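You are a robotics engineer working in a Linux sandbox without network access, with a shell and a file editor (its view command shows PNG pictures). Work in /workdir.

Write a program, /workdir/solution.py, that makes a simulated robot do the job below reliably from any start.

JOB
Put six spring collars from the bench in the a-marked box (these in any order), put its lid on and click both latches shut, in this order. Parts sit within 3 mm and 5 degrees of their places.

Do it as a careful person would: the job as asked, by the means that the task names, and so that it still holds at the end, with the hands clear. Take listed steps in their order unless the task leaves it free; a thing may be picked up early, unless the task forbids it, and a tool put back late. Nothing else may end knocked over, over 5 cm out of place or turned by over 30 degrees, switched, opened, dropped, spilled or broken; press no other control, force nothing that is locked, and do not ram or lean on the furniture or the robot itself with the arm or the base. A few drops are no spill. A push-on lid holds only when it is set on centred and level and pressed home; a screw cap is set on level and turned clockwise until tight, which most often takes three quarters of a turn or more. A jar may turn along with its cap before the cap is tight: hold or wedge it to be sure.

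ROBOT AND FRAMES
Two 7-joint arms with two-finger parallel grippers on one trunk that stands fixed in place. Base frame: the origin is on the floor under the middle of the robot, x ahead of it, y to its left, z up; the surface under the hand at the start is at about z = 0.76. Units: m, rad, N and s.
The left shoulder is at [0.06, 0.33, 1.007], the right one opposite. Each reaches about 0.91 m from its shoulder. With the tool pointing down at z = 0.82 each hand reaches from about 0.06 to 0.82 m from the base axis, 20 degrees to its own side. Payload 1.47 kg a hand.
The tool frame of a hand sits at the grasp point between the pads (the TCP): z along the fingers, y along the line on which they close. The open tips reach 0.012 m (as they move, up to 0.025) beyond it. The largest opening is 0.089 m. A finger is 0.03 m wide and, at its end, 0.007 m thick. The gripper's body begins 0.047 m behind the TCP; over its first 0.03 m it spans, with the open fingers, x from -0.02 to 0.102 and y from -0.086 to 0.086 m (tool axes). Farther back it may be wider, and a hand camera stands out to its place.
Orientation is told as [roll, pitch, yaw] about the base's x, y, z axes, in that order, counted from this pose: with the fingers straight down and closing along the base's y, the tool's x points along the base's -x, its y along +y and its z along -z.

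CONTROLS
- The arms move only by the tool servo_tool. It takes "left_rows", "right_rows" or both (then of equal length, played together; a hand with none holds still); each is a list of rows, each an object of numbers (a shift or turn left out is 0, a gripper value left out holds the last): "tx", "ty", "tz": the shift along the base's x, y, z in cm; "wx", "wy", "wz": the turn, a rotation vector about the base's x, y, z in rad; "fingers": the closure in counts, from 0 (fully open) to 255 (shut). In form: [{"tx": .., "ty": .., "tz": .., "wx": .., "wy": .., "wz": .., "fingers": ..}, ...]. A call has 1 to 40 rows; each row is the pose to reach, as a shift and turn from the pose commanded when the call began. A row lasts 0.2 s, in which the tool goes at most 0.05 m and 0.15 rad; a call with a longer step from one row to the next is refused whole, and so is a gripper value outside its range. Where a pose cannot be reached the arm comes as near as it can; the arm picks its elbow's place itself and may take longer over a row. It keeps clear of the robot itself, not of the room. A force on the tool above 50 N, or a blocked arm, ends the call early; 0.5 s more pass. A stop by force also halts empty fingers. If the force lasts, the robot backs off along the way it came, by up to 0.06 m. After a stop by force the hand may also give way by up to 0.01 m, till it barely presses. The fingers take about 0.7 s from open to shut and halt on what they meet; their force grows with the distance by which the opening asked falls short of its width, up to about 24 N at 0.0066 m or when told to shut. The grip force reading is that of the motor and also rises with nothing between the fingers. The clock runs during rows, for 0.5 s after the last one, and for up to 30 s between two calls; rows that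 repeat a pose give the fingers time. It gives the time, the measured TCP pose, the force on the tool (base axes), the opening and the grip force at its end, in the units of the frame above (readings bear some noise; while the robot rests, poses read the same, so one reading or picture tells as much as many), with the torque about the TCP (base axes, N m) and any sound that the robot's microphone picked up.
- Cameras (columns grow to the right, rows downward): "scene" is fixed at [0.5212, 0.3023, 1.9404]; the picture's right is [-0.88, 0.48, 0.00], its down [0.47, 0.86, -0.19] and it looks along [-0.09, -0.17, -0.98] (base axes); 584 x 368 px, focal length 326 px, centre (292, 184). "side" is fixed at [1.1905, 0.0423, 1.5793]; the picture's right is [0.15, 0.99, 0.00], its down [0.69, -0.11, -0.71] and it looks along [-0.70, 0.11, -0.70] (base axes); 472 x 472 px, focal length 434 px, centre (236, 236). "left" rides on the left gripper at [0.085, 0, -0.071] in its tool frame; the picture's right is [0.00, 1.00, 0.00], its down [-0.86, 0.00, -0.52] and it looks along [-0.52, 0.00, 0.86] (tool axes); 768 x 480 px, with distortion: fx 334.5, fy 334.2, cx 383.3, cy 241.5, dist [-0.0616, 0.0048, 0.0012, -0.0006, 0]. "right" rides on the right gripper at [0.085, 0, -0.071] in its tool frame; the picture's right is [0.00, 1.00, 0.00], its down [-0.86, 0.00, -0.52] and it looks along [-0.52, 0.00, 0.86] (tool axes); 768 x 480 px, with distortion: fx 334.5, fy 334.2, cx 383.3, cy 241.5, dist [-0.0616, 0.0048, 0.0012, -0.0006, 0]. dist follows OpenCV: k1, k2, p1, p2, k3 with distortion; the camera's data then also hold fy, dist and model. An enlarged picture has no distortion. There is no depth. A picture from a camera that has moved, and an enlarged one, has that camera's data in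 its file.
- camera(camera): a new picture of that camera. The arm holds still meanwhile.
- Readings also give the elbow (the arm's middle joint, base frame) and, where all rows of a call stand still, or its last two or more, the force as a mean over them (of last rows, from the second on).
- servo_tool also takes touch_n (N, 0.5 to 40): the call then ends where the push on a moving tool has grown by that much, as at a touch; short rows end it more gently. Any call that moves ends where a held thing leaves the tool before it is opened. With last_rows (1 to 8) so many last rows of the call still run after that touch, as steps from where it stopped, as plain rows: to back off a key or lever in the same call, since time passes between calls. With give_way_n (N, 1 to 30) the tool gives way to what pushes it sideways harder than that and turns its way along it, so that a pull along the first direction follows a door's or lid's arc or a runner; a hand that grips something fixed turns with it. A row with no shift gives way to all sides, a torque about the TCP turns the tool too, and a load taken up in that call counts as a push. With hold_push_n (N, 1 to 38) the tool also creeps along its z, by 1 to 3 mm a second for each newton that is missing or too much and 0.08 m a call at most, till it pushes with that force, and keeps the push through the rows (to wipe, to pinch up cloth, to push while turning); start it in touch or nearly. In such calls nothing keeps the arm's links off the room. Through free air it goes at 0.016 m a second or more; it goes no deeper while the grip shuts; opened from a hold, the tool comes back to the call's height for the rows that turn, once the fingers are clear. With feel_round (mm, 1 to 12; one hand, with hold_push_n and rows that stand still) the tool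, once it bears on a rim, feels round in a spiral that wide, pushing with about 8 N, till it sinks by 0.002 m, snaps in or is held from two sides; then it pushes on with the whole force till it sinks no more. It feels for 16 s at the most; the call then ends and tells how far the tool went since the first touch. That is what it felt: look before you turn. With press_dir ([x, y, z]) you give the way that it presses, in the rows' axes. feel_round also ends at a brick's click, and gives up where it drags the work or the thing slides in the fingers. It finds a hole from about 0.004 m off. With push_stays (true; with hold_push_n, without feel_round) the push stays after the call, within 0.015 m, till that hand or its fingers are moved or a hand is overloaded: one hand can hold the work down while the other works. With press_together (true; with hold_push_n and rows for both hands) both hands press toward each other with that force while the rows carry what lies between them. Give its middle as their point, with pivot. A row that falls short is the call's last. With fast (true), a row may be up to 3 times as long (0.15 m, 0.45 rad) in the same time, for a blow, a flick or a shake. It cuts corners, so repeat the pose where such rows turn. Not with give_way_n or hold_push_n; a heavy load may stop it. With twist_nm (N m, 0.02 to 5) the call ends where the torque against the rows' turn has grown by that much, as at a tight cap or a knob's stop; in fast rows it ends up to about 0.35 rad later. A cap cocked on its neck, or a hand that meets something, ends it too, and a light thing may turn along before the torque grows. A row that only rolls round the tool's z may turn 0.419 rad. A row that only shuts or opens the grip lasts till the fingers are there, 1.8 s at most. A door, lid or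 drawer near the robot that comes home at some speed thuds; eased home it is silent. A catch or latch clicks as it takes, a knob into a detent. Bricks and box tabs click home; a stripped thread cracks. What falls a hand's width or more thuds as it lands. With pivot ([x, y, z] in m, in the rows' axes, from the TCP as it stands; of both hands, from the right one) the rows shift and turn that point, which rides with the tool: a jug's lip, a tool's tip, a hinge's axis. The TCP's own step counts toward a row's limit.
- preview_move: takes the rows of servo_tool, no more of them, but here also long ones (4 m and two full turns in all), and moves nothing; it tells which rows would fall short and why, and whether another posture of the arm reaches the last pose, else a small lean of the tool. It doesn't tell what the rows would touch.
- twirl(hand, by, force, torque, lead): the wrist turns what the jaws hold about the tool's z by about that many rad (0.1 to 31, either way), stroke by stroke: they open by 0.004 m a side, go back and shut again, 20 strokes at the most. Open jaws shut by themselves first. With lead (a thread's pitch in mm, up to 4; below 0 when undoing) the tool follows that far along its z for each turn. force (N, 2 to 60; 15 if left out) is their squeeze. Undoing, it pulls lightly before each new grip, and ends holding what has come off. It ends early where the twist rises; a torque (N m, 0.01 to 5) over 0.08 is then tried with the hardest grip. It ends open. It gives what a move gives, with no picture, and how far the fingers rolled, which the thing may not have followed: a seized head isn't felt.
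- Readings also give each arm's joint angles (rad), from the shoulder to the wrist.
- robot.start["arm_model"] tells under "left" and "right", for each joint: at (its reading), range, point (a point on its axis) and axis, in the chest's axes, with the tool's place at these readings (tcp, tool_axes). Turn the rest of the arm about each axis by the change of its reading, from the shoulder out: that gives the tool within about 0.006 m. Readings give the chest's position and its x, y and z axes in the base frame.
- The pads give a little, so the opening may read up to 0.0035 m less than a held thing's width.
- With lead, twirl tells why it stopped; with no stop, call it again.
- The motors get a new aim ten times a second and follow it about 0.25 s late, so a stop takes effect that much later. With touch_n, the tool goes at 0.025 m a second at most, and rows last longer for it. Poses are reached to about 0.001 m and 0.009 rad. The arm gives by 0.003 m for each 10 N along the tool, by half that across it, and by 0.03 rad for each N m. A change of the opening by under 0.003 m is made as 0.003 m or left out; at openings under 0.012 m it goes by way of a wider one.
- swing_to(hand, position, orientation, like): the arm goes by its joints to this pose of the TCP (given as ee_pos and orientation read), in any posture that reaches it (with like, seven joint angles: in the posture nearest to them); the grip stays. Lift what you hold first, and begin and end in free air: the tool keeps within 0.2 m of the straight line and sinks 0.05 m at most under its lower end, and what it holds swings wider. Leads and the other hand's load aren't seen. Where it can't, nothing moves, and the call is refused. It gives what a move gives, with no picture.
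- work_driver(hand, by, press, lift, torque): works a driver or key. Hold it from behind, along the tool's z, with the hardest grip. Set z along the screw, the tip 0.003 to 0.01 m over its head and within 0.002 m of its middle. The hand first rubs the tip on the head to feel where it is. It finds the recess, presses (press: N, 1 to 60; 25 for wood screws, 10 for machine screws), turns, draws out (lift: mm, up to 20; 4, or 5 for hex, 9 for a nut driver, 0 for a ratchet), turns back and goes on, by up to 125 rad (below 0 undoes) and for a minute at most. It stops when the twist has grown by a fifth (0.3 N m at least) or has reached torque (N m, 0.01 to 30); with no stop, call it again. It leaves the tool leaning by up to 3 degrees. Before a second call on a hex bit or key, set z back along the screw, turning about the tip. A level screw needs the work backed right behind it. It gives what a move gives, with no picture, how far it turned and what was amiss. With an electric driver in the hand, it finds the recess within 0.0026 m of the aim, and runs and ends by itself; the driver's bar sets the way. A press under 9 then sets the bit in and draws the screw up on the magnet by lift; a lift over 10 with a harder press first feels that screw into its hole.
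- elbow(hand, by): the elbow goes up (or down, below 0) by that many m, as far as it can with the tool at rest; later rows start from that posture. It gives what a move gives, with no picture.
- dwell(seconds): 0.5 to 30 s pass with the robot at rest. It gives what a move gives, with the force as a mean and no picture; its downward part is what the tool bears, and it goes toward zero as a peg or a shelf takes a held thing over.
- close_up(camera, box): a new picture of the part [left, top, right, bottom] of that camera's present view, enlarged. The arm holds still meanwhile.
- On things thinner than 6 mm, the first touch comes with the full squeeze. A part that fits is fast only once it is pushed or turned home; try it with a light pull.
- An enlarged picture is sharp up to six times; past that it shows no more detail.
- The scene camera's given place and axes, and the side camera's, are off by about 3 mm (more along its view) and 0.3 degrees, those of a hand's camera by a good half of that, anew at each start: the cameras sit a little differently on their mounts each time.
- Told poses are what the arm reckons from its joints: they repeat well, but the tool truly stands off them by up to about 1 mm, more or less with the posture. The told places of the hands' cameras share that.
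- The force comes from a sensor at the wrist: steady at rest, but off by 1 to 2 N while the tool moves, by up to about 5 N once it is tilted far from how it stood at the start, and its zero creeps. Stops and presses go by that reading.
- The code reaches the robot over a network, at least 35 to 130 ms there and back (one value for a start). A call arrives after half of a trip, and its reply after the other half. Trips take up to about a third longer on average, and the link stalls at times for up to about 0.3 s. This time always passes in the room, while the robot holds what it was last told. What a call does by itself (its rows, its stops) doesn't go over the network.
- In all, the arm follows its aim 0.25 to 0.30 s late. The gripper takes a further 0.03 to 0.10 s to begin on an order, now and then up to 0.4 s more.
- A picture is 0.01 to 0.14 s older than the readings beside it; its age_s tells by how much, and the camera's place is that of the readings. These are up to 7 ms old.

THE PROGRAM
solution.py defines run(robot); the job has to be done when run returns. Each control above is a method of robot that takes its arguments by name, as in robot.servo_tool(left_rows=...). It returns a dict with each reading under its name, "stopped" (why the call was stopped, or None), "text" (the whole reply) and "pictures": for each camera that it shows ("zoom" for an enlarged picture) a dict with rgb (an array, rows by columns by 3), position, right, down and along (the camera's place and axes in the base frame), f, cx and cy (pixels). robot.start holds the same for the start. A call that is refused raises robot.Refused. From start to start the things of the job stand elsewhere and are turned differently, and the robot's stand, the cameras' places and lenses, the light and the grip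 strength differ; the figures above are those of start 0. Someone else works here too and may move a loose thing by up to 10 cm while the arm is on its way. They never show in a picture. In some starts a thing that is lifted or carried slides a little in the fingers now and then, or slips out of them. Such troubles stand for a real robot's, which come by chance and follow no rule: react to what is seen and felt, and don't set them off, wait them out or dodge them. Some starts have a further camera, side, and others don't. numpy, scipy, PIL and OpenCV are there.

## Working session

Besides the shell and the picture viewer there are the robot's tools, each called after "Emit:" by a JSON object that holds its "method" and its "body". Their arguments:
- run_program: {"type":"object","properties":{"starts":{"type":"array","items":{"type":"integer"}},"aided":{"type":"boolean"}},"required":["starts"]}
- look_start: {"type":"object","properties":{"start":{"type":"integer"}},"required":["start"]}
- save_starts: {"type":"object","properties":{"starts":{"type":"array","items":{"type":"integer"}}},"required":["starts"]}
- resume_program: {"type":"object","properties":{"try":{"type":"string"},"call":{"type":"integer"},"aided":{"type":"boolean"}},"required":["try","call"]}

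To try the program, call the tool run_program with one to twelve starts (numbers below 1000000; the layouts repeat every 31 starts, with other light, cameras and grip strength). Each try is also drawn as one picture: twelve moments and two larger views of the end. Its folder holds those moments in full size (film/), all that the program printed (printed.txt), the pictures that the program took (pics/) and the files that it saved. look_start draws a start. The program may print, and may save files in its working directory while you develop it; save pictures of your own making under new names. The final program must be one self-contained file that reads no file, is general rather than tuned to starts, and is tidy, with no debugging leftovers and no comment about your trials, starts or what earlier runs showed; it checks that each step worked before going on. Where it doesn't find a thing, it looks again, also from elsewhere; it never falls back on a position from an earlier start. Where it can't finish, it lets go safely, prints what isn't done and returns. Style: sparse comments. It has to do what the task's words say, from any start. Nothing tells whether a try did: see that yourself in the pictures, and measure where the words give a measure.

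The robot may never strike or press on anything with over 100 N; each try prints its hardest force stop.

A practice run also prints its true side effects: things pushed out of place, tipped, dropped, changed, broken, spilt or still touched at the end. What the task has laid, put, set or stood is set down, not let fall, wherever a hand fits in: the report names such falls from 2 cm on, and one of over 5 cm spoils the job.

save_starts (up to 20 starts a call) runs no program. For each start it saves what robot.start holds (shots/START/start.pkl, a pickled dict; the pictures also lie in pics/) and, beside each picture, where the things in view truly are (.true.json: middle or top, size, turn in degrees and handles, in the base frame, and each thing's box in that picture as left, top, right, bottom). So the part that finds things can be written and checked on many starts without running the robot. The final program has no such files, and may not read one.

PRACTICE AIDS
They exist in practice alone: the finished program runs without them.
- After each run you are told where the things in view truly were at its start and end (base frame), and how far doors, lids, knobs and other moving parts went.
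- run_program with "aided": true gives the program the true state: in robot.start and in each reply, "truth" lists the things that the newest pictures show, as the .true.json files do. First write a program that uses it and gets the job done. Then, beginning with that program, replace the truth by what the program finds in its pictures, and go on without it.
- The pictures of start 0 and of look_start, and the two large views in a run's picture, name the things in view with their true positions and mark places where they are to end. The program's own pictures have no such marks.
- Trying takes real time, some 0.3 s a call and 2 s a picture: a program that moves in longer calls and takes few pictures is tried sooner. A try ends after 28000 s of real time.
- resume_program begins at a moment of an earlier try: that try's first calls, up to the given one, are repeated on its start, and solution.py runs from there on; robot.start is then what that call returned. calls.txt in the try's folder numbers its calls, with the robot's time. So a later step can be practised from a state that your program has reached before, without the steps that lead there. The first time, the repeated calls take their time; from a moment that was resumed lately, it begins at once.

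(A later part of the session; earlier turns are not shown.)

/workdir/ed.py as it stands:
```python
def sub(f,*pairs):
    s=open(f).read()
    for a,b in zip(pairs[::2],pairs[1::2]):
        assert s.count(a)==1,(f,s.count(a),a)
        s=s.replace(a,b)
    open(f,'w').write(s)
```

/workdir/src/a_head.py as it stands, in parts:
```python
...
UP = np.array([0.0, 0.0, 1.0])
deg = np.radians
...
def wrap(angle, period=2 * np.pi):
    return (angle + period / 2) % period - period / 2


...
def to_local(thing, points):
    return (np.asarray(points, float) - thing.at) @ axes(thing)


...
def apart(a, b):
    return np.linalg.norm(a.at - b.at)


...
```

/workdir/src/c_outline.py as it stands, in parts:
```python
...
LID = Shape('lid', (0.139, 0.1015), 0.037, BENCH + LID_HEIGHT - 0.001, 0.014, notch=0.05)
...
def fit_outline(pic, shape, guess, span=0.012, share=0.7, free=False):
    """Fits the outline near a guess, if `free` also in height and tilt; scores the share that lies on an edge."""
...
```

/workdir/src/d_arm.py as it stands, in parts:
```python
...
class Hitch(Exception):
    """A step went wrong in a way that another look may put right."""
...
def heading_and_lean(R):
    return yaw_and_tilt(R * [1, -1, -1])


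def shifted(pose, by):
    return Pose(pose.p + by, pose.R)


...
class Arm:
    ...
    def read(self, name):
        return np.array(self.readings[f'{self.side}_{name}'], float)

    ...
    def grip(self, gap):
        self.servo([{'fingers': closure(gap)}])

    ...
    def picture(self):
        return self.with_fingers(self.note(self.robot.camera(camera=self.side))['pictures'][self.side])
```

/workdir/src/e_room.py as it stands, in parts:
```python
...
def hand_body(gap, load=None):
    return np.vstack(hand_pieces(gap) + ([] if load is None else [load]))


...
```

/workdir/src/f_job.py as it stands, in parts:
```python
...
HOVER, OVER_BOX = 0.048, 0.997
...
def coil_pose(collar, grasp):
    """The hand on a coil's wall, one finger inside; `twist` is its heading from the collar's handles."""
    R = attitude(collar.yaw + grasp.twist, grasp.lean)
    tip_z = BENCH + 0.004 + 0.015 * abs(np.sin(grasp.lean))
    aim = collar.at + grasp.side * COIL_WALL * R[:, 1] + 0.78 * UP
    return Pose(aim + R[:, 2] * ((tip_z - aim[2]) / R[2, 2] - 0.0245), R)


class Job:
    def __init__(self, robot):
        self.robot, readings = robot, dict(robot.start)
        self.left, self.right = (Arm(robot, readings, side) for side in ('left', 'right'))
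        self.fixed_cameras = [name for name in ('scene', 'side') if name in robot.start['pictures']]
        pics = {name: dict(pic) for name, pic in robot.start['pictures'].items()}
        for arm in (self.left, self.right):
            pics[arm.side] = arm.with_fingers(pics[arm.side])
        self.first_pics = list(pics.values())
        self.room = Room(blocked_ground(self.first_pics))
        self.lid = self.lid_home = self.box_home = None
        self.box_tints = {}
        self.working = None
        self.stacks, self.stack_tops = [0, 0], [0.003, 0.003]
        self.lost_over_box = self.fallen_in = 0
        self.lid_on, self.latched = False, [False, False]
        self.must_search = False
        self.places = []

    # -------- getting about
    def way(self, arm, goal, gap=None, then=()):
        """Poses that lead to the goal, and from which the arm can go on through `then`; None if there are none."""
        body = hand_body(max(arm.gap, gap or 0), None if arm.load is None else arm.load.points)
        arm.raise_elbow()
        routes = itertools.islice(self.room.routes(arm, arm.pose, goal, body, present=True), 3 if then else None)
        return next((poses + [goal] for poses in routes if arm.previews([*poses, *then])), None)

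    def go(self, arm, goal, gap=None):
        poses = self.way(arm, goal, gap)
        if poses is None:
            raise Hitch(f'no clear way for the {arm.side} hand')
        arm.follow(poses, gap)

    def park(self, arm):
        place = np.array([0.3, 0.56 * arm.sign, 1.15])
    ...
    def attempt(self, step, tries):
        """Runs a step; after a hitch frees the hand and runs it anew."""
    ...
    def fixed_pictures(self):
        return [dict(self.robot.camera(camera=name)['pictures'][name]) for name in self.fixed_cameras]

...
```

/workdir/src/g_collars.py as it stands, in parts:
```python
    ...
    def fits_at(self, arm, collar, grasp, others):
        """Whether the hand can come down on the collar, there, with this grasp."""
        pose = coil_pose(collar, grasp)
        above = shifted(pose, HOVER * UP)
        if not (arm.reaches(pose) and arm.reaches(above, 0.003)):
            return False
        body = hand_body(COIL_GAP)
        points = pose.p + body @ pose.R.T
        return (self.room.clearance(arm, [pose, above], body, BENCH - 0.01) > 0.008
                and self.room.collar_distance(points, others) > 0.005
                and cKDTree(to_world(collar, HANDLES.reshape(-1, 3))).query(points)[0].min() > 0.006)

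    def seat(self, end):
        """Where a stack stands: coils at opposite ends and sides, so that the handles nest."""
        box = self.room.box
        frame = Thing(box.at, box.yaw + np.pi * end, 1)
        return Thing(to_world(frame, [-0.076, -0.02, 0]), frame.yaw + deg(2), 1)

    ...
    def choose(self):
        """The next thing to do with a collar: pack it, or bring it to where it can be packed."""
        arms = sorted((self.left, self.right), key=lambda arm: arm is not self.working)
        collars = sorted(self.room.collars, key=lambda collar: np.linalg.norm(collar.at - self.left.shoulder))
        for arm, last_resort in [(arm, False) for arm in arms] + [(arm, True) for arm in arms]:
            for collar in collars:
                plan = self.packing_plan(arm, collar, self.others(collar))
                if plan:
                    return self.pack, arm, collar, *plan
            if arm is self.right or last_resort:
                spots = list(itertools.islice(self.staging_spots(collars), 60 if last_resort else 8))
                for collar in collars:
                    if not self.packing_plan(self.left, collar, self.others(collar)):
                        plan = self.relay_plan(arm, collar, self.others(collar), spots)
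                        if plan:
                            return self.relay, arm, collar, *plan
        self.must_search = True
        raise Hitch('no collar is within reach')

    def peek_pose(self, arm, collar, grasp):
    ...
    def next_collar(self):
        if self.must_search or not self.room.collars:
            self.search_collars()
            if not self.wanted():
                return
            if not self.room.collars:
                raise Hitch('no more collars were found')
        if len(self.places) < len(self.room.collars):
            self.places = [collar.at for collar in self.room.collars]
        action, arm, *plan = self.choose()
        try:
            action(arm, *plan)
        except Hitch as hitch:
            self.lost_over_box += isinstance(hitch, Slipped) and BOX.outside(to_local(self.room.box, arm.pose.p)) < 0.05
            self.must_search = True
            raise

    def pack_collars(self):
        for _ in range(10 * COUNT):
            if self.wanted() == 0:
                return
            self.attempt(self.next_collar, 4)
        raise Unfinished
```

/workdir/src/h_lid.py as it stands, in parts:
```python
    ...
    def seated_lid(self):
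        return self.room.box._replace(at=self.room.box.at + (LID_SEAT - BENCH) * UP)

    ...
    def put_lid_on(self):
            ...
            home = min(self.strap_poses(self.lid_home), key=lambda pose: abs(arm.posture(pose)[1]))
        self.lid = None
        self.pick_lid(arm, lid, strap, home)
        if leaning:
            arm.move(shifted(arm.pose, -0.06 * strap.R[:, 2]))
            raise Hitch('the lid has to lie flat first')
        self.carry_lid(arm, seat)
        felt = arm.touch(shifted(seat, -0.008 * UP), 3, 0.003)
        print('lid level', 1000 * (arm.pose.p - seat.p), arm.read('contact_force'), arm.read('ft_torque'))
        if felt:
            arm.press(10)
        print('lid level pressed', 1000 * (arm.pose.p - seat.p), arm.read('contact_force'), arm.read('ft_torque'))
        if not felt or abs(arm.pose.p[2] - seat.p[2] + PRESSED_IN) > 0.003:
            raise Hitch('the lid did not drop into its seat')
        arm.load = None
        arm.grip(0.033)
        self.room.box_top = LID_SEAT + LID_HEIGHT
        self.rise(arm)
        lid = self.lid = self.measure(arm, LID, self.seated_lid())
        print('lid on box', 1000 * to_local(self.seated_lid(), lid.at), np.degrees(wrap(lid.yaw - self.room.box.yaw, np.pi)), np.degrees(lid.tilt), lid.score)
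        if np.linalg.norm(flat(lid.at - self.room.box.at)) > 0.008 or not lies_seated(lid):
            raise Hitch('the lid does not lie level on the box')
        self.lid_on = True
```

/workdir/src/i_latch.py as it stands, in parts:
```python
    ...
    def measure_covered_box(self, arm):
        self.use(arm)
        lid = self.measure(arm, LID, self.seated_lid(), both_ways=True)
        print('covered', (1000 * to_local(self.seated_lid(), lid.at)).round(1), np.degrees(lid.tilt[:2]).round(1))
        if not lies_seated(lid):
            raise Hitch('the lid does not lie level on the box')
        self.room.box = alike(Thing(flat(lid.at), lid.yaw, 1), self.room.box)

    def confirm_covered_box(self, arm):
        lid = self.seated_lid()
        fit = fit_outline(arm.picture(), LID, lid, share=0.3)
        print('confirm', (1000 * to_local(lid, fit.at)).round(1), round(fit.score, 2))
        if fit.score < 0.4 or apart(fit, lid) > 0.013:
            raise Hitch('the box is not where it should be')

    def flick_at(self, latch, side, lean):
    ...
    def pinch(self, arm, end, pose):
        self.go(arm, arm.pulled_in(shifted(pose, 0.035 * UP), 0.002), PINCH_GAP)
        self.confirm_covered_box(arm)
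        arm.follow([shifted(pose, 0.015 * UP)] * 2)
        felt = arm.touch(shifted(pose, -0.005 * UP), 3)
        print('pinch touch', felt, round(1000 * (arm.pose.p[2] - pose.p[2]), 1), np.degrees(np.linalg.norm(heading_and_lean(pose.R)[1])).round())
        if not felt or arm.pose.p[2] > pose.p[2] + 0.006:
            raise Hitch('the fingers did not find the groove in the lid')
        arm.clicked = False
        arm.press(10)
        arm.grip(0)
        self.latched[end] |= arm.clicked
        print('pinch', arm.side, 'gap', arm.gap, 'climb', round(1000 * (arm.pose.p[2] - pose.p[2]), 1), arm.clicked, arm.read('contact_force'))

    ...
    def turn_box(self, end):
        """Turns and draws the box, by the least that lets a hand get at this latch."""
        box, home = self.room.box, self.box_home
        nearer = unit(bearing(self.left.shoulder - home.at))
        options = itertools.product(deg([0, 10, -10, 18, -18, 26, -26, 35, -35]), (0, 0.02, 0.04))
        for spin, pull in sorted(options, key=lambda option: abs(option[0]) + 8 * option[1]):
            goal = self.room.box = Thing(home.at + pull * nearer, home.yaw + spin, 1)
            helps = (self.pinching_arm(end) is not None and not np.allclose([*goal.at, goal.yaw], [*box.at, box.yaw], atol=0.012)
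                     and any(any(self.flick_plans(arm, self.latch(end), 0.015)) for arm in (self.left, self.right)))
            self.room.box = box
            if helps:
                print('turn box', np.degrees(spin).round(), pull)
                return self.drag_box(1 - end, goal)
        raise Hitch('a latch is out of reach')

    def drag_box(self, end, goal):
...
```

View /tmp/m.png

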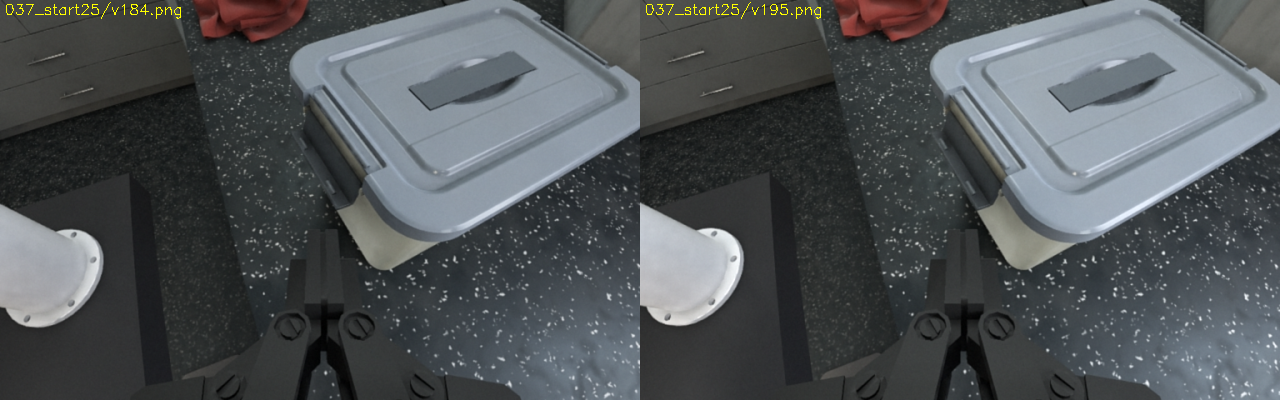

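```bash
cd /workdir; python - <<'EOF'
from ed import sub
sub('src/i_latch.py',
"""        lid = self.seated_lid()
        fit = fit_outline(arm.picture(), LID, lid, share=0.3)
        print('confirm', (1000 * to_local(lid, fit.at)).round(1), round(fit.score, 2))
        if fit.score < 0.4 or apart(fit, lid) > 0.013:
            raise Hitch('the box is not where it should be')
""",
"""        def shows_it(pic):
            fit = fit_outline(pic, LID, self.seated_lid(), share=0.3)
            return fit.score > 0.4 and apart(fit, self.seated_lid()) < 0.013
        if not (shows_it(arm.picture()) or any(map(shows_it, self.fixed_pictures()))):
            raise Hitch('the box is not where it should be')
""",
"""                print('turn box', np.degrees(spin).round(), pull)
                return self.drag_box(1 - end, goal)
""",
"""                print('turn box', np.degrees(spin).round(), pull)
                return self.drag_box(1 - end, goal._replace(yaw=goal.yaw + np.sign(spin) * deg(7)))
""",
"""        print('covered', (1000 * to_local(self.seated_lid(), lid.at)).round(1), np.degrees(lid.tilt[:2]).round(1))
""", "",
"""        print('pinch touch', felt, round(1000 * (arm.pose.p[2] - pose.p[2]), 1), np.degrees(np.linalg.norm(heading_and_lean(pose.R)[1])).round())
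""", "",
"arm.clicked, arm.read('contact_force'))", "arm.clicked)")
sub('src/h_lid.py',
"""        print('lid level', 1000 * (arm.pose.p - seat.p), arm.read('contact_force'), arm.read('ft_torque'))
""", """        first = arm.pose.p[2]
""",
"""        print('lid level pressed', 1000 * (arm.pose.p - seat.p), arm.read('contact_force'), arm.read('ft_torque'))
""", """        print('lid level %.1f %.1f' % (1000 * (first - seat.p[2]), 1000 * (arm.pose.p - seat.p)[2]))
""",
"""        print('lid on box', 1000 * to_local(self.seated_lid(), lid.at), np.degrees(wrap(lid.yaw - self.room.box.yaw, np.pi)), np.degrees(lid.tilt), lid.score)
""", "")
sub('src/f_job.py',
"hand_body(max(arm.gap, gap or 0), None", "hand_body(arm.gap if gap is None else gap, None",
"""            raise Hitch(f'no clear way for the {arm.side} hand')
""",
"""            raise Hitch(f'no clear way for the {arm.side} hand')
        if gap is not None and arm.gap > gap + 0.02:
            arm.grip(gap)
""",
"        self.places = []\n", "        self.places, self.failed = [], []\n")
sub('src/g_collars.py',
"""        pose = coil_pose(collar, grasp)
        above = shifted(pose, HOVER * UP)
""",
"""        if any(hand is arm and apart(old, collar) < 0.01 and np.allclose(way, grasp, atol=0.05) for hand, old, way in self.failed):
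            return False
        pose = coil_pose(collar, grasp)
        above = shifted(pose, HOVER * UP)
""",
"""        self.must_search = True
        raise Hitch('no collar is within reach')
""",
"""        self.must_search, self.failed = True, []
        raise Hitch('no collar is within reach')
""",
"""        action, arm, *plan = self.choose()
        try:
            action(arm, *plan)
""",
"""        action, arm, collar, grasp, goal = self.choose()
        try:
            action(arm, collar, grasp, goal)
""",
"""            self.must_search = True
            raise
""",
"""            self.failed.append((arm, collar, grasp))
            self.must_search = True
            raise
""",
"self.attempt(self.next_collar, 4)", "self.attempt(self.next_collar, 8)")
EOF
./build.sh dev
```

```text
1434 solution.py
```

Emit:
{"method": "run_program", "body": {"starts": [30,2,4,7,9,10,11,12], "aided": true}}

```text
start 30: the program ran to its end; ended at 513 s after 283 calls; force stops 0; side effects: none; picture: runs/038_start30/film.png
truly, at the start (base frame, m): spring collar middle [0.395, -0.334, 0.771], turned -21.0 degrees; A-marked box top [0.547, 0.058, 0.763], turned 179.0 degrees; spring collar middle [0.41, -0.204, 0.771], turned -12.0 degrees; spring collar middle [0.567, -0.186, 0.771], turned 2.0 degrees; spring collar middle [0.41, -0.11, 0.771], turned 0.0 degrees; spring collar middle [0.68, -0.333, 0.771], turned -13.0 degrees; spring collar middle [0.704, -0.139, 0.771], turned -80.0 degrees; A-marked box middle [0.547, 0.058, 0.848], turned 179.0 degrees; A-marked box lid middle [0.609, 0.408, 0.768], turned 0.0 degrees; A-marked box rear latch middle [0.406, 0.06, 0.911], turned to 165.0 degrees (shut 0.0, open 165.0); grey latch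 tongue middle [0.397, 0.061, 0.904], turned to 0.0 degrees (shut 0.0, open 20.0); A-marked box front latch middle [0.688, 0.055, 0.911], turned to 165.0 degrees (shut 0.0, open 165.0); collar grip middle [0.388, -0.213, 0.775], turned to -0.0 degrees (shut 0.0, open 40.0); collar grip middle [0.39, -0.124, 0.775], turned to -0.0 degrees (shut 0.0, open 40.0); grey latch tongue middle [0.697, 0.054, 0.904], turned to 0.0 degrees (shut 0.0, open 20.0); collar grip middle [0.372, -0.34, 0.775], turned to -0.0 degrees (shut 0.0, open 40.0)
truly, at the end (base frame, m): spring collar middle [0.508, 0.053, 0.774], turned 7.0 degrees; spring collar middle [0.507, 0.052, 0.795], turned 3.0 degrees; spring collar middle [0.508, 0.054, 0.815], turned 5.0 degrees; spring collar middle [0.592, 0.074, 0.815], turned -180.0 degrees; A-marked box middle [0.548, 0.061, 0.848], turned -178.0 degrees; A-marked box lid middle [0.548, 0.06, 0.933], turned 2.0 degrees; red gym shorts middle [0.452, 0.716, 0.79], its own corners (two of the hem, then the upper outer ends) [[0.408, 0.604, 0.785], [0.381, 0.718, 0.761], [0.528, 0.752, 0.762], [0.428, 0.582, 0.767]], the middle of its top edge [0.575, 0.682, 0.776], 19% lying open
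truly, parts that move: A-marked box rear latch turns from 0 (shut) to 165 (open) degrees: 165 at the start, -0 to 165 on the way, -0 at the end; grey latch tongue turns from 0 (shut) to 20 (open) degrees: 0 at the start, 0 to 0 on the way, 0 at the end; A-marked box front latch turns from 0 (shut) to 165 (open) degrees: 165 at the start, -0 to 165 on the way, -0 at the end; collar grip turns from 0 (shut) to 40 (open) degrees: -0 at the start, -0 to -0 on the way, -0 at the end; collar grip turns from 0 (shut) to 40 (open) degrees: -0 at the start, -0 to -0 on the way, -0 at the end; grey latch tongue turns from 0 (shut) to 20 (open) degrees: 0 at the start, 0 to 0 on the way, 0 at the end; collar grip turns from 0 (shut) to 40 (open) degrees: -0 at the start, -0 to -0 on the way, -0 at the end; collar grip turns from 0 (shut) to 40 (open) degrees: -0 at the start, -0 to -0 on the way, -0 at the end
no clear way for the left hand; trying again
the lid slipped from the fingers; trying again
lid level 4.2 -2.1
flick left 1 30.0 60.0
pinch left gap 0.0268 climb 2.5 True
turn box 18.0 0
pinch left gap 0.0268 climb 2.7 False
flick left 0 63.0 60.0
pinch left gap 0.0265 climb 3.6 True
pinch left gap 0.0275 climb 2.2 False
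Done.

start 2: the program ran to its end; ended at 484 s after 271 calls; force stops 0; side effects: none; picture: runs/038_start2/film.png
truly, at the start (base frame, m): spring collar middle [0.523, -0.066, 0.771], turned -5.0 degrees; A-marked box top [0.697, 0.3, 0.763], turned -74.0 degrees; spring collar middle [0.52, 0.041, 0.771], turned -3.0 degrees; spring collar middle [0.808, -0.006, 0.771], turned -102.0 degrees; spring collar middle [0.67, -0.05, 0.771], turned 0.0 degrees; spring collar middle [0.72, -0.199, 0.771], turned -7.0 degrees; spring collar middle [0.526, -0.19, 0.771], turned 13.0 degrees; A-marked box middle [0.697, 0.3, 0.848], turned -74.0 degrees; A-marked box lid middle [0.584, 0.609, 0.768], turned -2.0 degrees; collar grip middle [0.502, -0.079, 0.775], turned to -0.0 degrees (shut 0.0, open 40.0); collar grip middle [0.5, 0.028, 0.775], turned to -0.0 degrees (shut 0.0, open 40.0); collar grip middle [0.65, -0.064, 0.775], turned to -0.0 degrees (shut 0.0, open 40.0); collar grip middle [0.51, -0.208, 0.775], turned to -0.0 degrees (shut 0.0, open 40.0); grey latch tongue middle [0.74, 0.156, 0.904], turned to 0.0 degrees (shut 0.0, open 20.0); A-marked box rear latch middle [0.737, 0.166, 0.911], turned to 165.0 degrees (shut 0.0, open 165.0); collar grip middle [0.699, -0.211, 0.775], turned to -0.0 degrees (shut 0.0, open 40.0)
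truly, at the end (base frame, m): spring collar middle [0.72, 0.267, 0.774], turned 109.0 degrees; spring collar middle [0.678, 0.339, 0.774], turned -71.0 degrees; spring collar middle [0.716, 0.267, 0.795], turned 111.0 degrees; spring collar middle [0.679, 0.339, 0.795], turned -69.0 degrees; spring collar middle [0.72, 0.265, 0.815], turned 109.0 degrees; spring collar middle [0.678, 0.338, 0.816], turned -71.0 degrees; A-marked box middle [0.698, 0.3, 0.848], turned -73.0 degrees; A-marked box lid middle [0.699, 0.3, 0.933], turned -73.0 degrees; grey latch tongue middle [0.66, 0.426, 0.943], turned to -0.0 degrees (shut 0.0, open 20.0); A-marked box front latch middle [0.658, 0.433, 0.933], turned to -0.0 degrees (shut 0.0, open 165.0)
truly, parts that move: collar grip turns from 0 (shut) to 40 (open) degrees: -0 at the start, -0 to -0 on the way, -0 at the end; collar grip turns from 0 (shut) to 40 (open) degrees: -0 at the start, -0 to -0 on the way, -0 at the end; collar grip turns from 0 (shut) to 40 (open) degrees: -0 at the start, -0 to -0 on the way, -0 at the end; collar grip turns from 0 (shut) to 40 (open) degrees: -0 at the start, -0 to -0 on the way, -0 at the end; grey latch tongue turns from 0 (shut) to 20 (open) degrees: 0 at the start, 0 to 2.1 on the way, -0 at the end; A-marked box rear latch turns from 0 (shut) to 165 (open) degrees: 165 at the start, -0 to 165 on the way, -0 at the end; collar grip turns from 0 (shut) to 40 (open) degrees: -0 at the start, -0 to 0.2 on the way, 0.2 at the end; A-marked box front latch turns from 0 (shut) to 165 (open) degrees: 165 at the start, -0 to 165 on the way, -0 at the end
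lid level 6.3 -2.9
flick left 0 0.0 60.0
pinch left gap 0.0262 climb 2.5 True
flick left 1 -45.0 60.0
pinch left gap 0.0262 climb 3.1 True
Done.

start 4: the program ran to its end; ended at 474 s after 374 calls; force stops 0; side effects: none; picture: runs/038_start4/film.png
truly, at the start (base frame, m): spring collar middle [0.689, -0.177, 0.771], turned -110.0 degrees; A-marked box top [0.543, 0.105, 0.763], turned -26.0 degrees; spring collar middle [0.65, -0.331, 0.771], turned 6.0 degrees; spring collar middle [0.393, -0.203, 0.771], turned -3.0 degrees; spring collar middle [0.41, -0.11, 0.771], turned 0.0 degrees; spring collar middle [0.539, -0.212, 0.771], turned -2.0 degrees; spring collar middle [0.47, -0.335, 0.771], turned -16.0 degrees; A-marked box middle [0.543, 0.105, 0.848], turned -26.0 degrees; A-marked box lid middle [0.549, 0.443, 0.768], turned 15.0 degrees; A-marked box front latch middle [0.417, 0.167, 0.911], turned to 165.0 degrees (shut 0.0, open 165.0); grey latch tongue middle [0.408, 0.171, 0.904], turned to 0.0 degrees (shut 0.0, open 20.0); A-marked box rear latch middle [0.669, 0.044, 0.911], turned to 165.0 degrees (shut 0.0, open 165.0); grey latch tongue middle [0.678, 0.039, 0.904], turned to 0.0 degrees (shut 0.0, open 20.0); collar grip middle [0.39, -0.124, 0.775], turned to -0.0 degrees (shut 0.0, open 40.0); collar grip middle [0.373, -0.216, 0.775], turned to -0.0 degrees (shut 0.0, open 40.0); collar grip middle [0.519, -0.225, 0.775], turned to -0.0 degrees (shut 0.0, open 40.0)
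truly, at the end (base frame, m): spring collar middle [0.586, 0.097, 0.774], turned 154.0 degrees; A-marked box top [0.543, 0.105, 0.763], turned -26.0 degrees; spring collar middle [0.506, 0.114, 0.774], turned -25.0 degrees; spring collar middle [0.541, -0.211, 0.771], turned 3.0 degrees; spring collar middle [0.467, -0.339, 0.771], turned -18.0 degrees; spring collar middle [0.685, -0.172, 0.771], turned -116.0 degrees; spring collar middle [0.65, -0.331, 0.771], turned 6.0 degrees; A-marked box middle [0.543, 0.105, 0.848], turned -26.0 degrees; A-marked box lid middle [0.549, 0.443, 0.768], turned 15.0 degrees; red gym shorts middle [0.452, 0.716, 0.79], its own corners (two of the hem, then the upper outer ends) [[0.408, 0.604, 0.785], [0.381, 0.718, 0.761], [0.528, 0.752, 0.762], [0.428, 0.582, 0.767]], the middle of its top edge [0.575, 0.682, 0.776], 19% lying open
truly, parts that move: A-marked box front latch turns from 0 (shut) to 165 (open) degrees: 165 at the start, 165 to 165 on the way, 165 at the end; grey latch tongue turns from 0 (shut) to 20 (open) degrees: 0 at the start, 0 to 0 on the way, 0 at the end; A-marked box rear latch turns from 0 (shut) to 165 (open) degrees: 165 at the start, 165 to 165 on the way, 165 at the end; grey latch tongue turns from 0 (shut) to 20 (open) degrees: 0 at the start, 0 to 0 on the way, 0 at the end; collar grip turns from 0 (shut) to 40 (open) degrees: -0 at the start, -0 to -0 on the way, -0 at the end; collar grip turns from 0 (shut) to 40 (open) degrees: -0 at the start, -0 to -0 on the way, -0 at the end; collar grip turns from 0 (shut) to 40 (open) degrees: -0 at the start, -0 to -0 on the way, -0 at the end; collar grip turns from 0 (shut) to 40 (open) degrees: -0 at the start, -0 to -0 on the way, -0 at the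 end
the box was not found; trying again
the box was not found; trying again
the box was not found; trying again
the box was not found; trying again
the box was not found; trying again
the box was not found; trying again
the box was not found; trying again
the box was not found; trying again
Not done: 4 of the collars are not in the box; the lid is not on; 2 of the latches did not click shut.

start 7: the program ran to its end; ended at 436 s after 247 calls; force stops 0; side effects: none; picture: runs/038_start7/film.png
truly, at the start (base frame, m): spring collar middle [0.58, -0.235, 0.771], turned -7.0 degrees; A-marked box top [0.49, 0.227, 0.763], turned 55.0 degrees; spring collar middle [0.664, -0.04, 0.771], turned -109.0 degrees; spring collar middle [0.377, -0.1, 0.771], turned -2.0 degrees; spring collar middle [0.52, -0.1, 0.771], turned 0.0 degrees; spring collar middle [0.389, -0.234, 0.771], turned 25.0 degrees; spring collar middle [0.36, -0.01, 0.771], turned 0.0 degrees; A-marked box middle [0.49, 0.227, 0.848], turned 55.0 degrees; A-marked box lid middle [0.441, 0.54, 0.768], turned -9.0 degrees; A-marked box front latch middle [0.41, 0.111, 0.911], turned to 165.0 degrees (shut 0.0, open 165.0); grey latch tongue middle [0.404, 0.103, 0.904], turned to 0.0 degrees (shut 0.0, open 20.0); A-marked box rear latch middle [0.57, 0.342, 0.911], turned to 165.0 degrees (shut 0.0, open 165.0); grey latch tongue middle [0.576, 0.35, 0.904], turned to 0.0 degrees (shut 0.0, open 20.0); collar grip middle [0.357, -0.114, 0.775], turned to -0.0 degrees (shut 0.0, open 40.0); collar grip middle [0.34, -0.024, 0.775], turned to -0.0 degrees (shut 0.0, open 40.0); collar grip middle [0.5, -0.114, 0.775], turned to -0.0 degrees (shut 0.0, open 40.0)
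truly, at the end (base frame, m): spring collar middle [0.476, 0.189, 0.774], turned 57.0 degrees; A-marked box top [0.489, 0.225, 0.763], turned 56.0 degrees; spring collar middle [0.507, 0.269, 0.774], turned -124.0 degrees; spring collar middle [0.478, 0.187, 0.795], turned 61.0 degrees; spring collar middle [0.505, 0.27, 0.795], turned -126.0 degrees; spring collar middle [0.479, 0.192, 0.816], turned 57.0 degrees; spring collar middle [0.507, 0.268, 0.815], turned -123.0 degrees; A-marked box middle [0.489, 0.225, 0.848], turned 56.0 degrees; A-marked box lid middle [0.49, 0.224, 0.933], turned 55.0 degrees; grey latch tongue middle [0.563, 0.333, 0.943], turned to -0.0 degrees (shut 0.0, open 20.0); A-marked box rear latch middle [0.567, 0.339, 0.933], turned to -0.0 degrees (shut 0.0, open 165.0); grey strap end middle [0.513, 0.258, 0.937], turned to 0.0 degrees (shut 0.0, open 33.0); A-marked box lid handle middle [0.49, 0.224, 0.937], slid to -0.0 (shut 0.0, open 0.022)
truly, parts that move: A-marked box front latch turns from 0 (shut) to 165 (open) degrees: 165 at the start, -0 to 165 on the way, -0 at the end; grey latch tongue turns from 0 (shut) to 20 (open) degrees: 0 at the start, 0 to 0 on the way, 0 at the end; A-marked box rear latch turns from 0 (shut) to 165 (open) degrees: 165 at the start, -0 to 165 on the way, -0 at the end; grey latch tongue turns from 0 (shut) to 20 (open) degrees: 0 at the start, 0 to 0 on the way, 0 at the end; collar grip turns from 0 (shut) to 40 (open) degrees: -0 at the start, -0 to -0 on the way, -0 at the end; collar grip turns from 0 (shut) to 40 (open) degrees: -0 at the start, -0 to -0 on the way, -0 at the end; collar grip turns from 0 (shut) to 40 (open) degrees: -0 at the start, -0 to -0 on the way, -0 at the end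; grey strap end turns from 0 (shut) to 33 (open) degrees: -0 at the start, -0 to -0 on the way, 0 at the end
lid level -1.4 -1.9
flick left 1 0.0 60.0
pinch left gap 0.0264 climb 3.4 True
flick left 0 30.0 60.0
pinch left gap 0.0273 climb 2.3 True
Done.

start 9: the program ran to its end; ended at 385 s after 214 calls; force stops 0; side effects: none; picture: runs/038_start9/film.png
truly, at the start (base frame, m): spring collar middle [0.41, -0.11, 0.771], turned 0.0 degrees; A-marked box top [0.484, 0.136, 0.763], turned 67.0 degrees; spring collar middle [0.705, -0.34, 0.771], turned -19.0 degrees; spring collar middle [0.711, -0.132, 0.771], turned -94.0 degrees; spring collar middle [0.568, -0.169, 0.771], turned 9.0 degrees; spring collar middle [0.463, -0.337, 0.771], turned -11.0 degrees; spring collar middle [0.41, -0.204, 0.771], turned -12.0 degrees; A-marked box middle [0.484, 0.136, 0.848], turned 67.0 degrees; A-marked box lid middle [0.514, 0.444, 0.768], turned -8.0 degrees; A-marked box front latch middle [0.429, 0.006, 0.911], turned to 165.0 degrees (shut 0.0, open 165.0); grey latch tongue middle [0.425, -0.003, 0.904], turned to 0.0 degrees (shut 0.0, open 20.0); A-marked box rear latch middle [0.538, 0.265, 0.911], turned to 165.0 degrees (shut 0.0, open 165.0); grey latch tongue middle [0.542, 0.274, 0.904], turned to 0.0 degrees (shut 0.0, open 20.0); collar grip middle [0.388, -0.213, 0.775], turned to -0.0 degrees (shut 0.0, open 40.0); collar grip middle [0.39, -0.124, 0.775], turned to -0.0 degrees (shut 0.0, open 40.0); collar grip middle [0.442, -0.347, 0.775], turned to -0.0 degrees (shut 0.0, open 40.0)
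truly, at the end (base frame, m): A-marked box middle [0.483, 0.135, 0.848], turned 67.0 degrees; A-marked box lid middle [0.485, 0.135, 0.933], turned 67.0 degrees; red gym shorts middle [0.452, 0.716, 0.79], its own corners (two of the hem, then the upper outer ends) [[0.408, 0.604, 0.785], [0.381, 0.718, 0.761], [0.528, 0.752, 0.762], [0.428, 0.582, 0.767]], the middle of its top edge [0.575, 0.682, 0.776], 19% lying open; grey latch tongue middle [0.535, 0.256, 0.943], turned to -0.0 degrees (shut 0.0, open 20.0); A-marked box rear latch middle [0.538, 0.263, 0.933], turned to -0.0 degrees (shut 0.0, open 165.0)
truly, parts that move: A-marked box front latch turns from 0 (shut) to 165 (open) degrees: 165 at the start, -0 to 165 on the way, -0 at the end; grey latch tongue turns from 0 (shut) to 20 (open) degrees: 0 at the start, 0 to 0 on the way, 0 at the end; A-marked box rear latch turns from 0 (shut) to 165 (open) degrees: 165 at the start, -0 to 165 on the way, -0 at the end; grey latch tongue turns from 0 (shut) to 20 (open) degrees: 0 at the start, 0 to 0 on the way, 0 at the end; collar grip turns from 0 (shut) to 40 (open) degrees: -0 at the start, -0 to -0 on the way, -0 at the end; collar grip turns from 0 (shut) to 40 (open) degrees: -0 at the start, -0 to -0 on the way, -0 at the end; collar grip turns from 0 (shut) to 40 (open) degrees: -0 at the start, -0 to 0.3 on the way, 0.3 at the end; collar grip turns from 0 (shut) to 40 (open) degrees: -0 at the start, -0 to -0 on the way, -0 at the end
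lid level 1.7 -2.1
flick left 1 0.0 60.0
pinch left gap 0.0271 climb 2.3 True
flick left 0 0.0 60.0
pinch left gap 0.0269 climb 3.3 True
Done.

start 10: the program ran to its end; ended at 394 s after 221 calls; force stops 0; side effects: none; picture: runs/038_start10/film.png
truly, at the start (base frame, m): spring collar middle [0.701, -0.185, 0.771], turned -97.0 degrees; A-marked box top [0.49, 0.124, 0.763], turned -97.0 degrees; spring collar middle [0.41, -0.11, 0.771], turned 0.0 degrees; spring collar middle [0.4, -0.213, 0.771], turned -4.0 degrees; spring collar middle [0.567, -0.16, 0.771], turned 1.0 degrees; spring collar middle [0.413, -0.347, 0.771], turned -8.0 degrees; spring collar middle [0.697, -0.313, 0.771], turned 1.0 degrees; A-marked box middle [0.49, 0.124, 0.848], turned -97.0 degrees; A-marked box lid middle [0.589, 0.416, 0.768], turned 177.0 degrees; grey latch tongue middle [0.472, -0.025, 0.904], turned to 0.0 degrees (shut 0.0, open 20.0); A-marked box rear latch middle [0.473, -0.015, 0.911], turned to 165.0 degrees (shut 0.0, open 165.0); collar grip middle [0.38, -0.226, 0.775], turned to -0.0 degrees (shut 0.0, open 40.0); collar grip middle [0.39, -0.124, 0.775], turned to -0.0 degrees (shut 0.0, open 40.0); grey latch tongue middle [0.508, 0.274, 0.904], turned to 0.0 degrees (shut 0.0, open 20.0); collar grip middle [0.392, -0.358, 0.775], turned to -0.0 degrees (shut 0.0, open 40.0); collar grip middle [0.548, -0.174, 0.775], turned to -0.0 degrees (shut 0.0, open 40.0)
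truly, at the end (base frame, m): spring collar middle [0.493, 0.081, 0.774], turned 85.0 degrees; spring collar middle [0.484, 0.166, 0.774], turned -95.0 degrees; spring collar middle [0.492, 0.081, 0.795], turned 87.0 degrees; spring collar middle [0.483, 0.166, 0.795], turned -96.0 degrees; spring collar middle [0.495, 0.08, 0.816], turned 86.0 degrees; spring collar middle [0.485, 0.159, 0.816], turned -96.0 degrees; A-marked box middle [0.49, 0.124, 0.848], turned -97.0 degrees; A-marked box lid middle [0.491, 0.124, 0.933], turned -97.0 degrees; red gym shorts middle [0.452, 0.716, 0.79], its own corners (two of the hem, then the upper outer ends) [[0.408, 0.603, 0.785], [0.381, 0.718, 0.761], [0.528, 0.752, 0.762], [0.428, 0.582, 0.767]], the middle of its top edge [0.575, 0.681, 0.776], 19% lying open; A-marked box front latch middle [0.507, 0.261, 0.933], turned to -0.0 degrees (shut 0.0, open 165.0); grey latch tongue middle [0.506, 0.254, 0.943], turned to -0.0 degrees (shut 0.0, open 20.0)
truly, parts that move: grey latch tongue turns from 0 (shut) to 20 (open) degrees: 0 at the start, 0 to 0 on the way, 0 at the end; A-marked box rear latch turns from 0 (shut) to 165 (open) degrees: 165 at the start, -0 to 165 on the way, -0 at the end; collar grip turns from 0 (shut) to 40 (open) degrees: -0 at the start, -0 to -0 on the way, -0 at the end; collar grip turns from 0 (shut) to 40 (open) degrees: -0 at the start, -0 to -0 on the way, -0 at the end; grey latch tongue turns from 0 (shut) to 20 (open) degrees: 0 at the start, 0 to 0 on the way, 0 at the end; collar grip turns from 0 (shut) to 40 (open) degrees: -0 at the start, -0 to -0 on the way, -0 at the end; collar grip turns from 0 (shut) to 40 (open) degrees: -0 at the start, -0 to -0 on the way, -0 at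 the end; collar grip turns from 0 (shut) to 40 (open) degrees: -0 at the start, -0 to -0 on the way, -0 at the end
no clear way for the left hand; trying again
lid level -1.8 -1.9
flick left 1 -30.0 60.0
pinch left gap 0.0269 climb 2.4 True
flick left 0 -0.0 60.0
pinch left gap 0.0276 climb 2.0 True
Done.

start 11: the program ran to its end; ended at 498 s after 292 calls; force stops 0; side effects: none; picture: runs/038_start11/film.png
truly, at the start (base frame, m): spring collar middle [0.641, -0.213, 0.771], turned -2.0 degrees; A-marked box top [0.525, 0.23, 0.763], turned 107.0 degrees; spring collar middle [0.403, 0.0, 0.771], turned 9.0 degrees; spring collar middle [0.714, -0.053, 0.771], turned -105.0 degrees; spring collar middle [0.571, -0.06, 0.771], turned -3.0 degrees; spring collar middle [0.41, -0.126, 0.771], turned -8.0 degrees; spring collar middle [0.428, -0.244, 0.771], turned 0.0 degrees; A-marked box middle [0.525, 0.23, 0.848], turned 107.0 degrees; A-marked box lid middle [0.493, 0.568, 0.768], turned 179.0 degrees; A-marked box front latch middle [0.567, 0.096, 0.911], turned to 165.0 degrees (shut 0.0, open 165.0); grey latch tongue middle [0.57, 0.087, 0.904], turned to 0.0 degrees (shut 0.0, open 20.0); A-marked box rear latch middle [0.483, 0.364, 0.911], turned to 165.0 degrees (shut 0.0, open 165.0); collar grip middle [0.389, -0.137, 0.775], turned to -0.0 degrees (shut 0.0, open 40.0); collar grip middle [0.386, -0.017, 0.775], turned to -0.0 degrees (shut 0.0, open 40.0); grey latch tongue middle [0.48, 0.374, 0.904], turned to 0.0 degrees (shut 0.0, open 20.0); collar grip middle [0.551, -0.073, 0.775], turned to -0.0 degrees (shut 0.0, open 40.0)
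truly, at the end (base frame, m): spring collar middle [0.503, 0.266, 0.774], turned -73.0 degrees; spring collar middle [0.502, 0.266, 0.795], turned -72.0 degrees; spring collar middle [0.545, 0.189, 0.815], turned 110.0 degrees; spring collar middle [0.503, 0.259, 0.816], turned -76.0 degrees; A-marked box middle [0.526, 0.229, 0.848], turned 107.0 degrees; A-marked box lid middle [0.527, 0.23, 0.933], turned 107.0 degrees; grey latch tongue middle [0.487, 0.355, 0.943], turned to -0.0 degrees (shut 0.0, open 20.0); A-marked box rear latch middle [0.485, 0.362, 0.933], turned to -0.0 degrees (shut 0.0, open 165.0); grey strap end middle [0.515, 0.268, 0.937], turned to 0.0 degrees (shut 0.0, open 33.0)
truly, parts that move: A-marked box front latch turns from 0 (shut) to 165 (open) degrees: 165 at the start, -0 to 165 on the way, -0 at the end; grey latch tongue turns from 0 (shut) to 20 (open) degrees: 0 at the start, 0 to 0 on the way, 0 at the end; A-marked box rear latch turns from 0 (shut) to 165 (open) degrees: 165 at the start, -0 to 165 on the way, -0 at the end; collar grip turns from 0 (shut) to 40 (open) degrees: -0 at the start, -0 to -0 on the way, -0 at the end; collar grip turns from 0 (shut) to 40 (open) degrees: -0 at the start, -0 to -0 on the way, -0 at the end; grey latch tongue turns from 0 (shut) to 20 (open) degrees: 0 at the start, 0 to 0 on the way, 0 at the end; collar grip turns from 0 (shut) to 40 (open) degrees: -0 at the start, -0 to -0 on the way, -0 at the end; collar grip turns from 0 (shut) to 40 (open) degrees: -0 at the start, -0 to -0 on the way, -0 at the end
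the lid slipped from the fingers; trying again
lid level -1.9 -2.4
flick left 0 0.0 60.0
pinch left gap 0.0267 climb 2.4 True
flick left 1 -45.0 60.0
pinch left gap 0.0272 climb 2.5 True
Done.

start 12: the program ran to its end; ended at 406 s after 219 calls; force stops 0; side effects: none; picture: runs/038_start12/film.png
truly, at the start (base frame, m): spring collar middle [0.707, -0.146, 0.771], turned -85.0 degrees; A-marked box top [0.556, 0.118, 0.763], turned -50.0 degrees; spring collar middle [0.566, -0.175, 0.771], turned 6.0 degrees; spring collar middle [0.619, -0.35, 0.771], turned -16.0 degrees; spring collar middle [0.414, -0.321, 0.771], turned 10.0 degrees; spring collar middle [0.41, -0.11, 0.771], turned 0.0 degrees; spring collar middle [0.41, -0.204, 0.771], turned -12.0 degrees; A-marked box middle [0.556, 0.118, 0.848], turned -50.0 degrees; A-marked box lid middle [0.585, 0.424, 0.768], turned 180.0 degrees; A-marked box front latch middle [0.466, 0.226, 0.911], turned to 165.0 degrees (shut 0.0, open 165.0); grey latch tongue middle [0.459, 0.233, 0.904], turned to 0.0 degrees (shut 0.0, open 20.0); A-marked box rear latch middle [0.646, 0.01, 0.911], turned to 165.0 degrees (shut 0.0, open 165.0); grey latch tongue middle [0.653, 0.003, 0.904], turned to 0.0 degrees (shut 0.0, open 20.0); collar grip middle [0.39, -0.124, 0.775], turned to -0.0 degrees (shut 0.0, open 40.0); collar grip middle [0.388, -0.214, 0.775], turned to -0.0 degrees (shut 0.0, open 40.0); collar grip middle [0.397, -0.338, 0.775], turned to -0.0 degrees (shut 0.0, open 40.0)
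truly, at the end (base frame, m): spring collar middle [0.589, 0.093, 0.774], turned 130.0 degrees; A-marked box top [0.556, 0.117, 0.763], turned -50.0 degrees; spring collar middle [0.522, 0.141, 0.774], turned -48.0 degrees; spring collar middle [0.586, 0.092, 0.795], turned 133.0 degrees; spring collar middle [0.52, 0.142, 0.795], turned -47.0 degrees; spring collar middle [0.592, 0.09, 0.815], turned 131.0 degrees; spring collar middle [0.524, 0.14, 0.816], turned -49.0 degrees; A-marked box middle [0.556, 0.117, 0.848], turned -50.0 degrees; A-marked box lid middle [0.556, 0.117, 0.933], turned 130.0 degrees; red gym shorts middle [0.452, 0.716, 0.79], its own corners (two of the hem, then the upper outer ends) [[0.408, 0.603, 0.785], [0.381, 0.718, 0.761], [0.528, 0.752, 0.762], [0.428, 0.582, 0.767]], the middle of its top edge [0.575, 0.681, 0.776], 19% lying open; A-marked box front latch middle [0.467, 0.224, 0.933], turned to -0.0 degrees (shut 0.0, open 165.0); grey latch tongue middle [0.471, 0.218, 0.943], turned to -0.0 degrees (shut 0.0, open 20.0)
truly, parts that move: A-marked box front latch turns from 0 (shut) to 165 (open) degrees: 165 at the start, -0 to 165 on the way, -0 at the end; grey latch tongue turns from 0 (shut) to 20 (open) degrees: 0 at the start, 0 to 0 on the way, 0 at the end; A-marked box rear latch turns from 0 (shut) to 165 (open) degrees: 165 at the start, -0 to 165 on the way, -0 at the end; grey latch tongue turns from 0 (shut) to 20 (open) degrees: 0 at the start, 0 to 0 on the way, 0 at the end; collar grip turns from 0 (shut) to 40 (open) degrees: -0 at the start, -0 to -0 on the way, -0 at the end; collar grip turns from 0 (shut) to 40 (open) degrees: -0 at the start, -0 to -0 on the way, -0 at the end; collar grip turns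 from 0 (shut) to 40 (open) degrees: -0 at the start, -0 to 0.3 on the way, 0.3 at the end; collar grip turns from 0 (shut) to 40 (open) degrees: -0 at the start, -0 to -0 on the way, -0 at the end
lid level 7.5 -2.0
flick left 0 -30.0 60.0
pinch left gap 0.0272 climb 1.8 True
flick right 1 -30.0 60.0
pinch right gap 0.0268 climb 2.9 True
Done.
```

```bash
cd /workdir; n=$(grep -n '##' runs/038_start4/log.txt | head -1 | cut -d: -f1); sed -n "$((n-24)),$((n+1))p" runs/038_start4/log.txt | cut -c1-200; for s in 30 10; do grep -B4 -A3 'no clear way' runs/038_start$s/log.txt | cut -c1-330; done
```

```text
48 99.2 picture<pick_collar<pack right
49 100.8 pick_collar<pack r 3 [0.5069, -0.196, 0.819] F [-0.4, -0.1, -0.1] gap 0.0308 q 0.0 0.3 0.3 2.0 -0.0 1.0 0.3 ez 1.27   
50 102.9 touch<pick_collar<pack r 7 [0.5072, -0.1938, 0.7908] F [0.0, -0.1, -0.3] gap 0.0308 q -0.0 0.4 0.3 2.0 -0.1 0.9 0.4 ez 1.26   
51 104.2 grip<pick_collar<pack r 1 [0.508, -0.194, 0.7919] F [1.5, -0.2, 1.1] gap 0.01 q -0.0 0.4 0.3 2.0 -0.1 0.9 0.4 ez 1.26   
      truth ('C', 0.538, -0.214, 0.771, -5.0, 0)
52 105.4 pick_collar<pack r 3 [0.5076, -0.1944, 0.8391] F [-0.2, -0.2, -1.0] gap 0.01 q -0.0 0.3 0.3 2.0 -0.0 1.0 0.4 ez 1.27   
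      truth ('C', 0.537, -0.215, 0.818, -5.0, 0)
53 105.4 picture<held_collar<pick_collar<pack right
55 111.8 go<come_over_box<pack r 25 [0.5915, 0.0408, 1.0003] F [0.2, -0.7, -1.2] gap 0.01 q 0.3 0.6 0.6 1.2 -0.5 1.4 -1.6 ez 1.22   
      truth ('C', 0.579, 0.076, 0.981, 139.0, 3)
56 113.4 go<come_over_box<pack r 5 [0.6009, 0.0658, 0.9973] F [0.0, -0.7, -1.0] gap 0.01 q 0.4 0.7 0.6 1.0 -0.6 1.4 -1.8 ez 1.20   
      truth ('C', 0.58, 0.096, 0.976, 154.0, 1)
57 113.4 picture<come_over_box<pack right
59 116.2 go<look_down<measure<measure_box<come_over_box<pack r 9 [0.5617, 0.0725, 1.0414] F [-0.1, 0.3, -0.2] gap 0.01 q -0.0 0.7 0.8 1.1 0.0 1.4 -1.4 ez 1.21   
      truth ('C', 0.561, 0.114, 1.047, 114.0, 43)
60 116.2 picture<look_down<measure<measure_box<come_over_box<pack right
62 118.0 go<look_down<measure<measure_box<come_over_box<pack r 3 [0.5434, 0.1235, 1.041] F [0.1, 0.3, -0.6] gap 0.01 q 0.2 0.8 0.8 1.0 -0.0 1.4 -1.4 ez 1.19   
      truth ('C', 0.54, 0.165, 1.047, 118.0, 43)
63 118.0 picture<look_down<measure<measure_box<come_over_box<pack right
65 119.9 go<look_down<measure<measure_box<come_over_box<pack r 3 [0.518, 0.0627, 1.0415] F [-0.2, 0.4, -0.7] gap 0.01 q -0.0 0.7 0.9 1.2 0.0 1.5 -1.6 ez 1.21   
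      truth ('C', 0.505, 0.103, 1.047, 132.0, 43)
66 119.9 picture<look_down<measure<measure_box<come_over_box<pack right
68 121.9 go<look_down<measure<measure_box<come_over_box<pack r 4 [0.5619, 0.0718, 1.0413] F [0.0, 0.1, -0.4] gap 0.01 q -0.0 0.7 0.8 1.2 0.0 1.4 -1.4 ez 1.21   
69 121.9 picture<look_down<measure<measure_box<come_over_box<pack right
 ## the box was not found; trying again
71 126.5 go<let_go r 17 [0.5084, -0.1935, 1.0411] F [-0.2, -0.1, -1.0] gap 0.01 q -0.1 0.2 0.4 1.6 0.0 1.6 0.4 ez 1.29   
start [('C', 0.395, -0.334, 0.771, -21.0, 0), ('C', 0.41, -0.204, 0.771, -12.0, 0), ('C', 0.567, -0.186, 0.771, 2.0, 0), ('C', 0.41, -0.11, 0.771, 0.0, 0), ('C', 0.68, -0.333, 0.771, -13.0, 0), ('C', 0.704, -0.139, 0.771, -80.0, 0), ('BOX', 0.547, 0.058, 0.848, 179.0, 0), ('LID', 0.609, 0.408, 0.768, 0.0, 0), ('rear', 165.0), ('
2 11.0 go<park<use<survey r 16 [0.2998, -0.5604, 1.1502] F [0.0, 0.0, 0.2] gap 0.0887 q 0.4 -0.7 -0.7 1.9 -0.4 1.8 -1.5 ez 1.26   
4 13.1 go<look_down<measure<measure_box<survey l 7 [0.5721, 0.0766, 1.0404] F [-0.1, 0.0, -0.4] gap 0.0887 q 0.4 0.8 -0.2 0.8 0.6 2.0 -2.3 ez 1.18   
5 13.1 picture<look_down<measure<measure_box<survey left
 ## no clear way for the left hand; trying again
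6 13.1 fixed_pictures<search_collars scene
7 13.1 fixed_pictures<search_collars side
9 16.4 grip<go<pick_collar<pack l 1 [0.5721, 0.0757, 1.0417] F [-0.3, 0.0, 0.0] gap 0.0301 q 0.4 0.8 -0.2 0.8 0.6 2.0 -2.3 ez 1.18   
start [('C', 0.701, -0.185, 0.771, -97.0, 0), ('C', 0.41, -0.11, 0.771, 0.0, 0), ('C', 0.4, -0.213, 0.771, -4.0, 0), ('C', 0.567, -0.16, 0.771, 1.0, 0), ('C', 0.413, -0.347, 0.771, -8.0, 0), ('C', 0.697, -0.313, 0.771, 1.0, 0), ('BOX', 0.49, 0.124, 0.848, -97.0, 0), ('LID', 0.589, 0.416, 0.768, 177.0, 0), ('rear', 165.0)]
2 10.7 go<park<use<survey r 16 [0.2995, -0.5602, 1.1495] F [-0.1, 0.0, 0.1] gap 0.0889 q 0.5 -0.8 -0.7 1.9 -0.5 1.8 -1.4 ez 1.24   
4 12.8 go<look_down<measure<measure_box<survey l 6 [0.5096, 0.1488, 1.0408] F [0.4, -0.1, 0.0] gap 0.0889 q 0.5 0.4 -0.4 1.3 0.4 1.9 -2.6 ez 1.25   
5 12.8 picture<look_down<measure<measure_box<survey left
 ## no clear way for the left hand; trying again
6 12.8 fixed_pictures<search_collars scene
7 12.8 fixed_pictures<search_collars side
9 15.9 grip<go<pick_collar<pack l 1 [0.5094, 0.1488, 1.041] F [0.5, -0.3, 0.1] gap 0.0301 q 0.5 0.4 -0.4 1.3 0.4 1.9 -2.6 ez 1.25   
```

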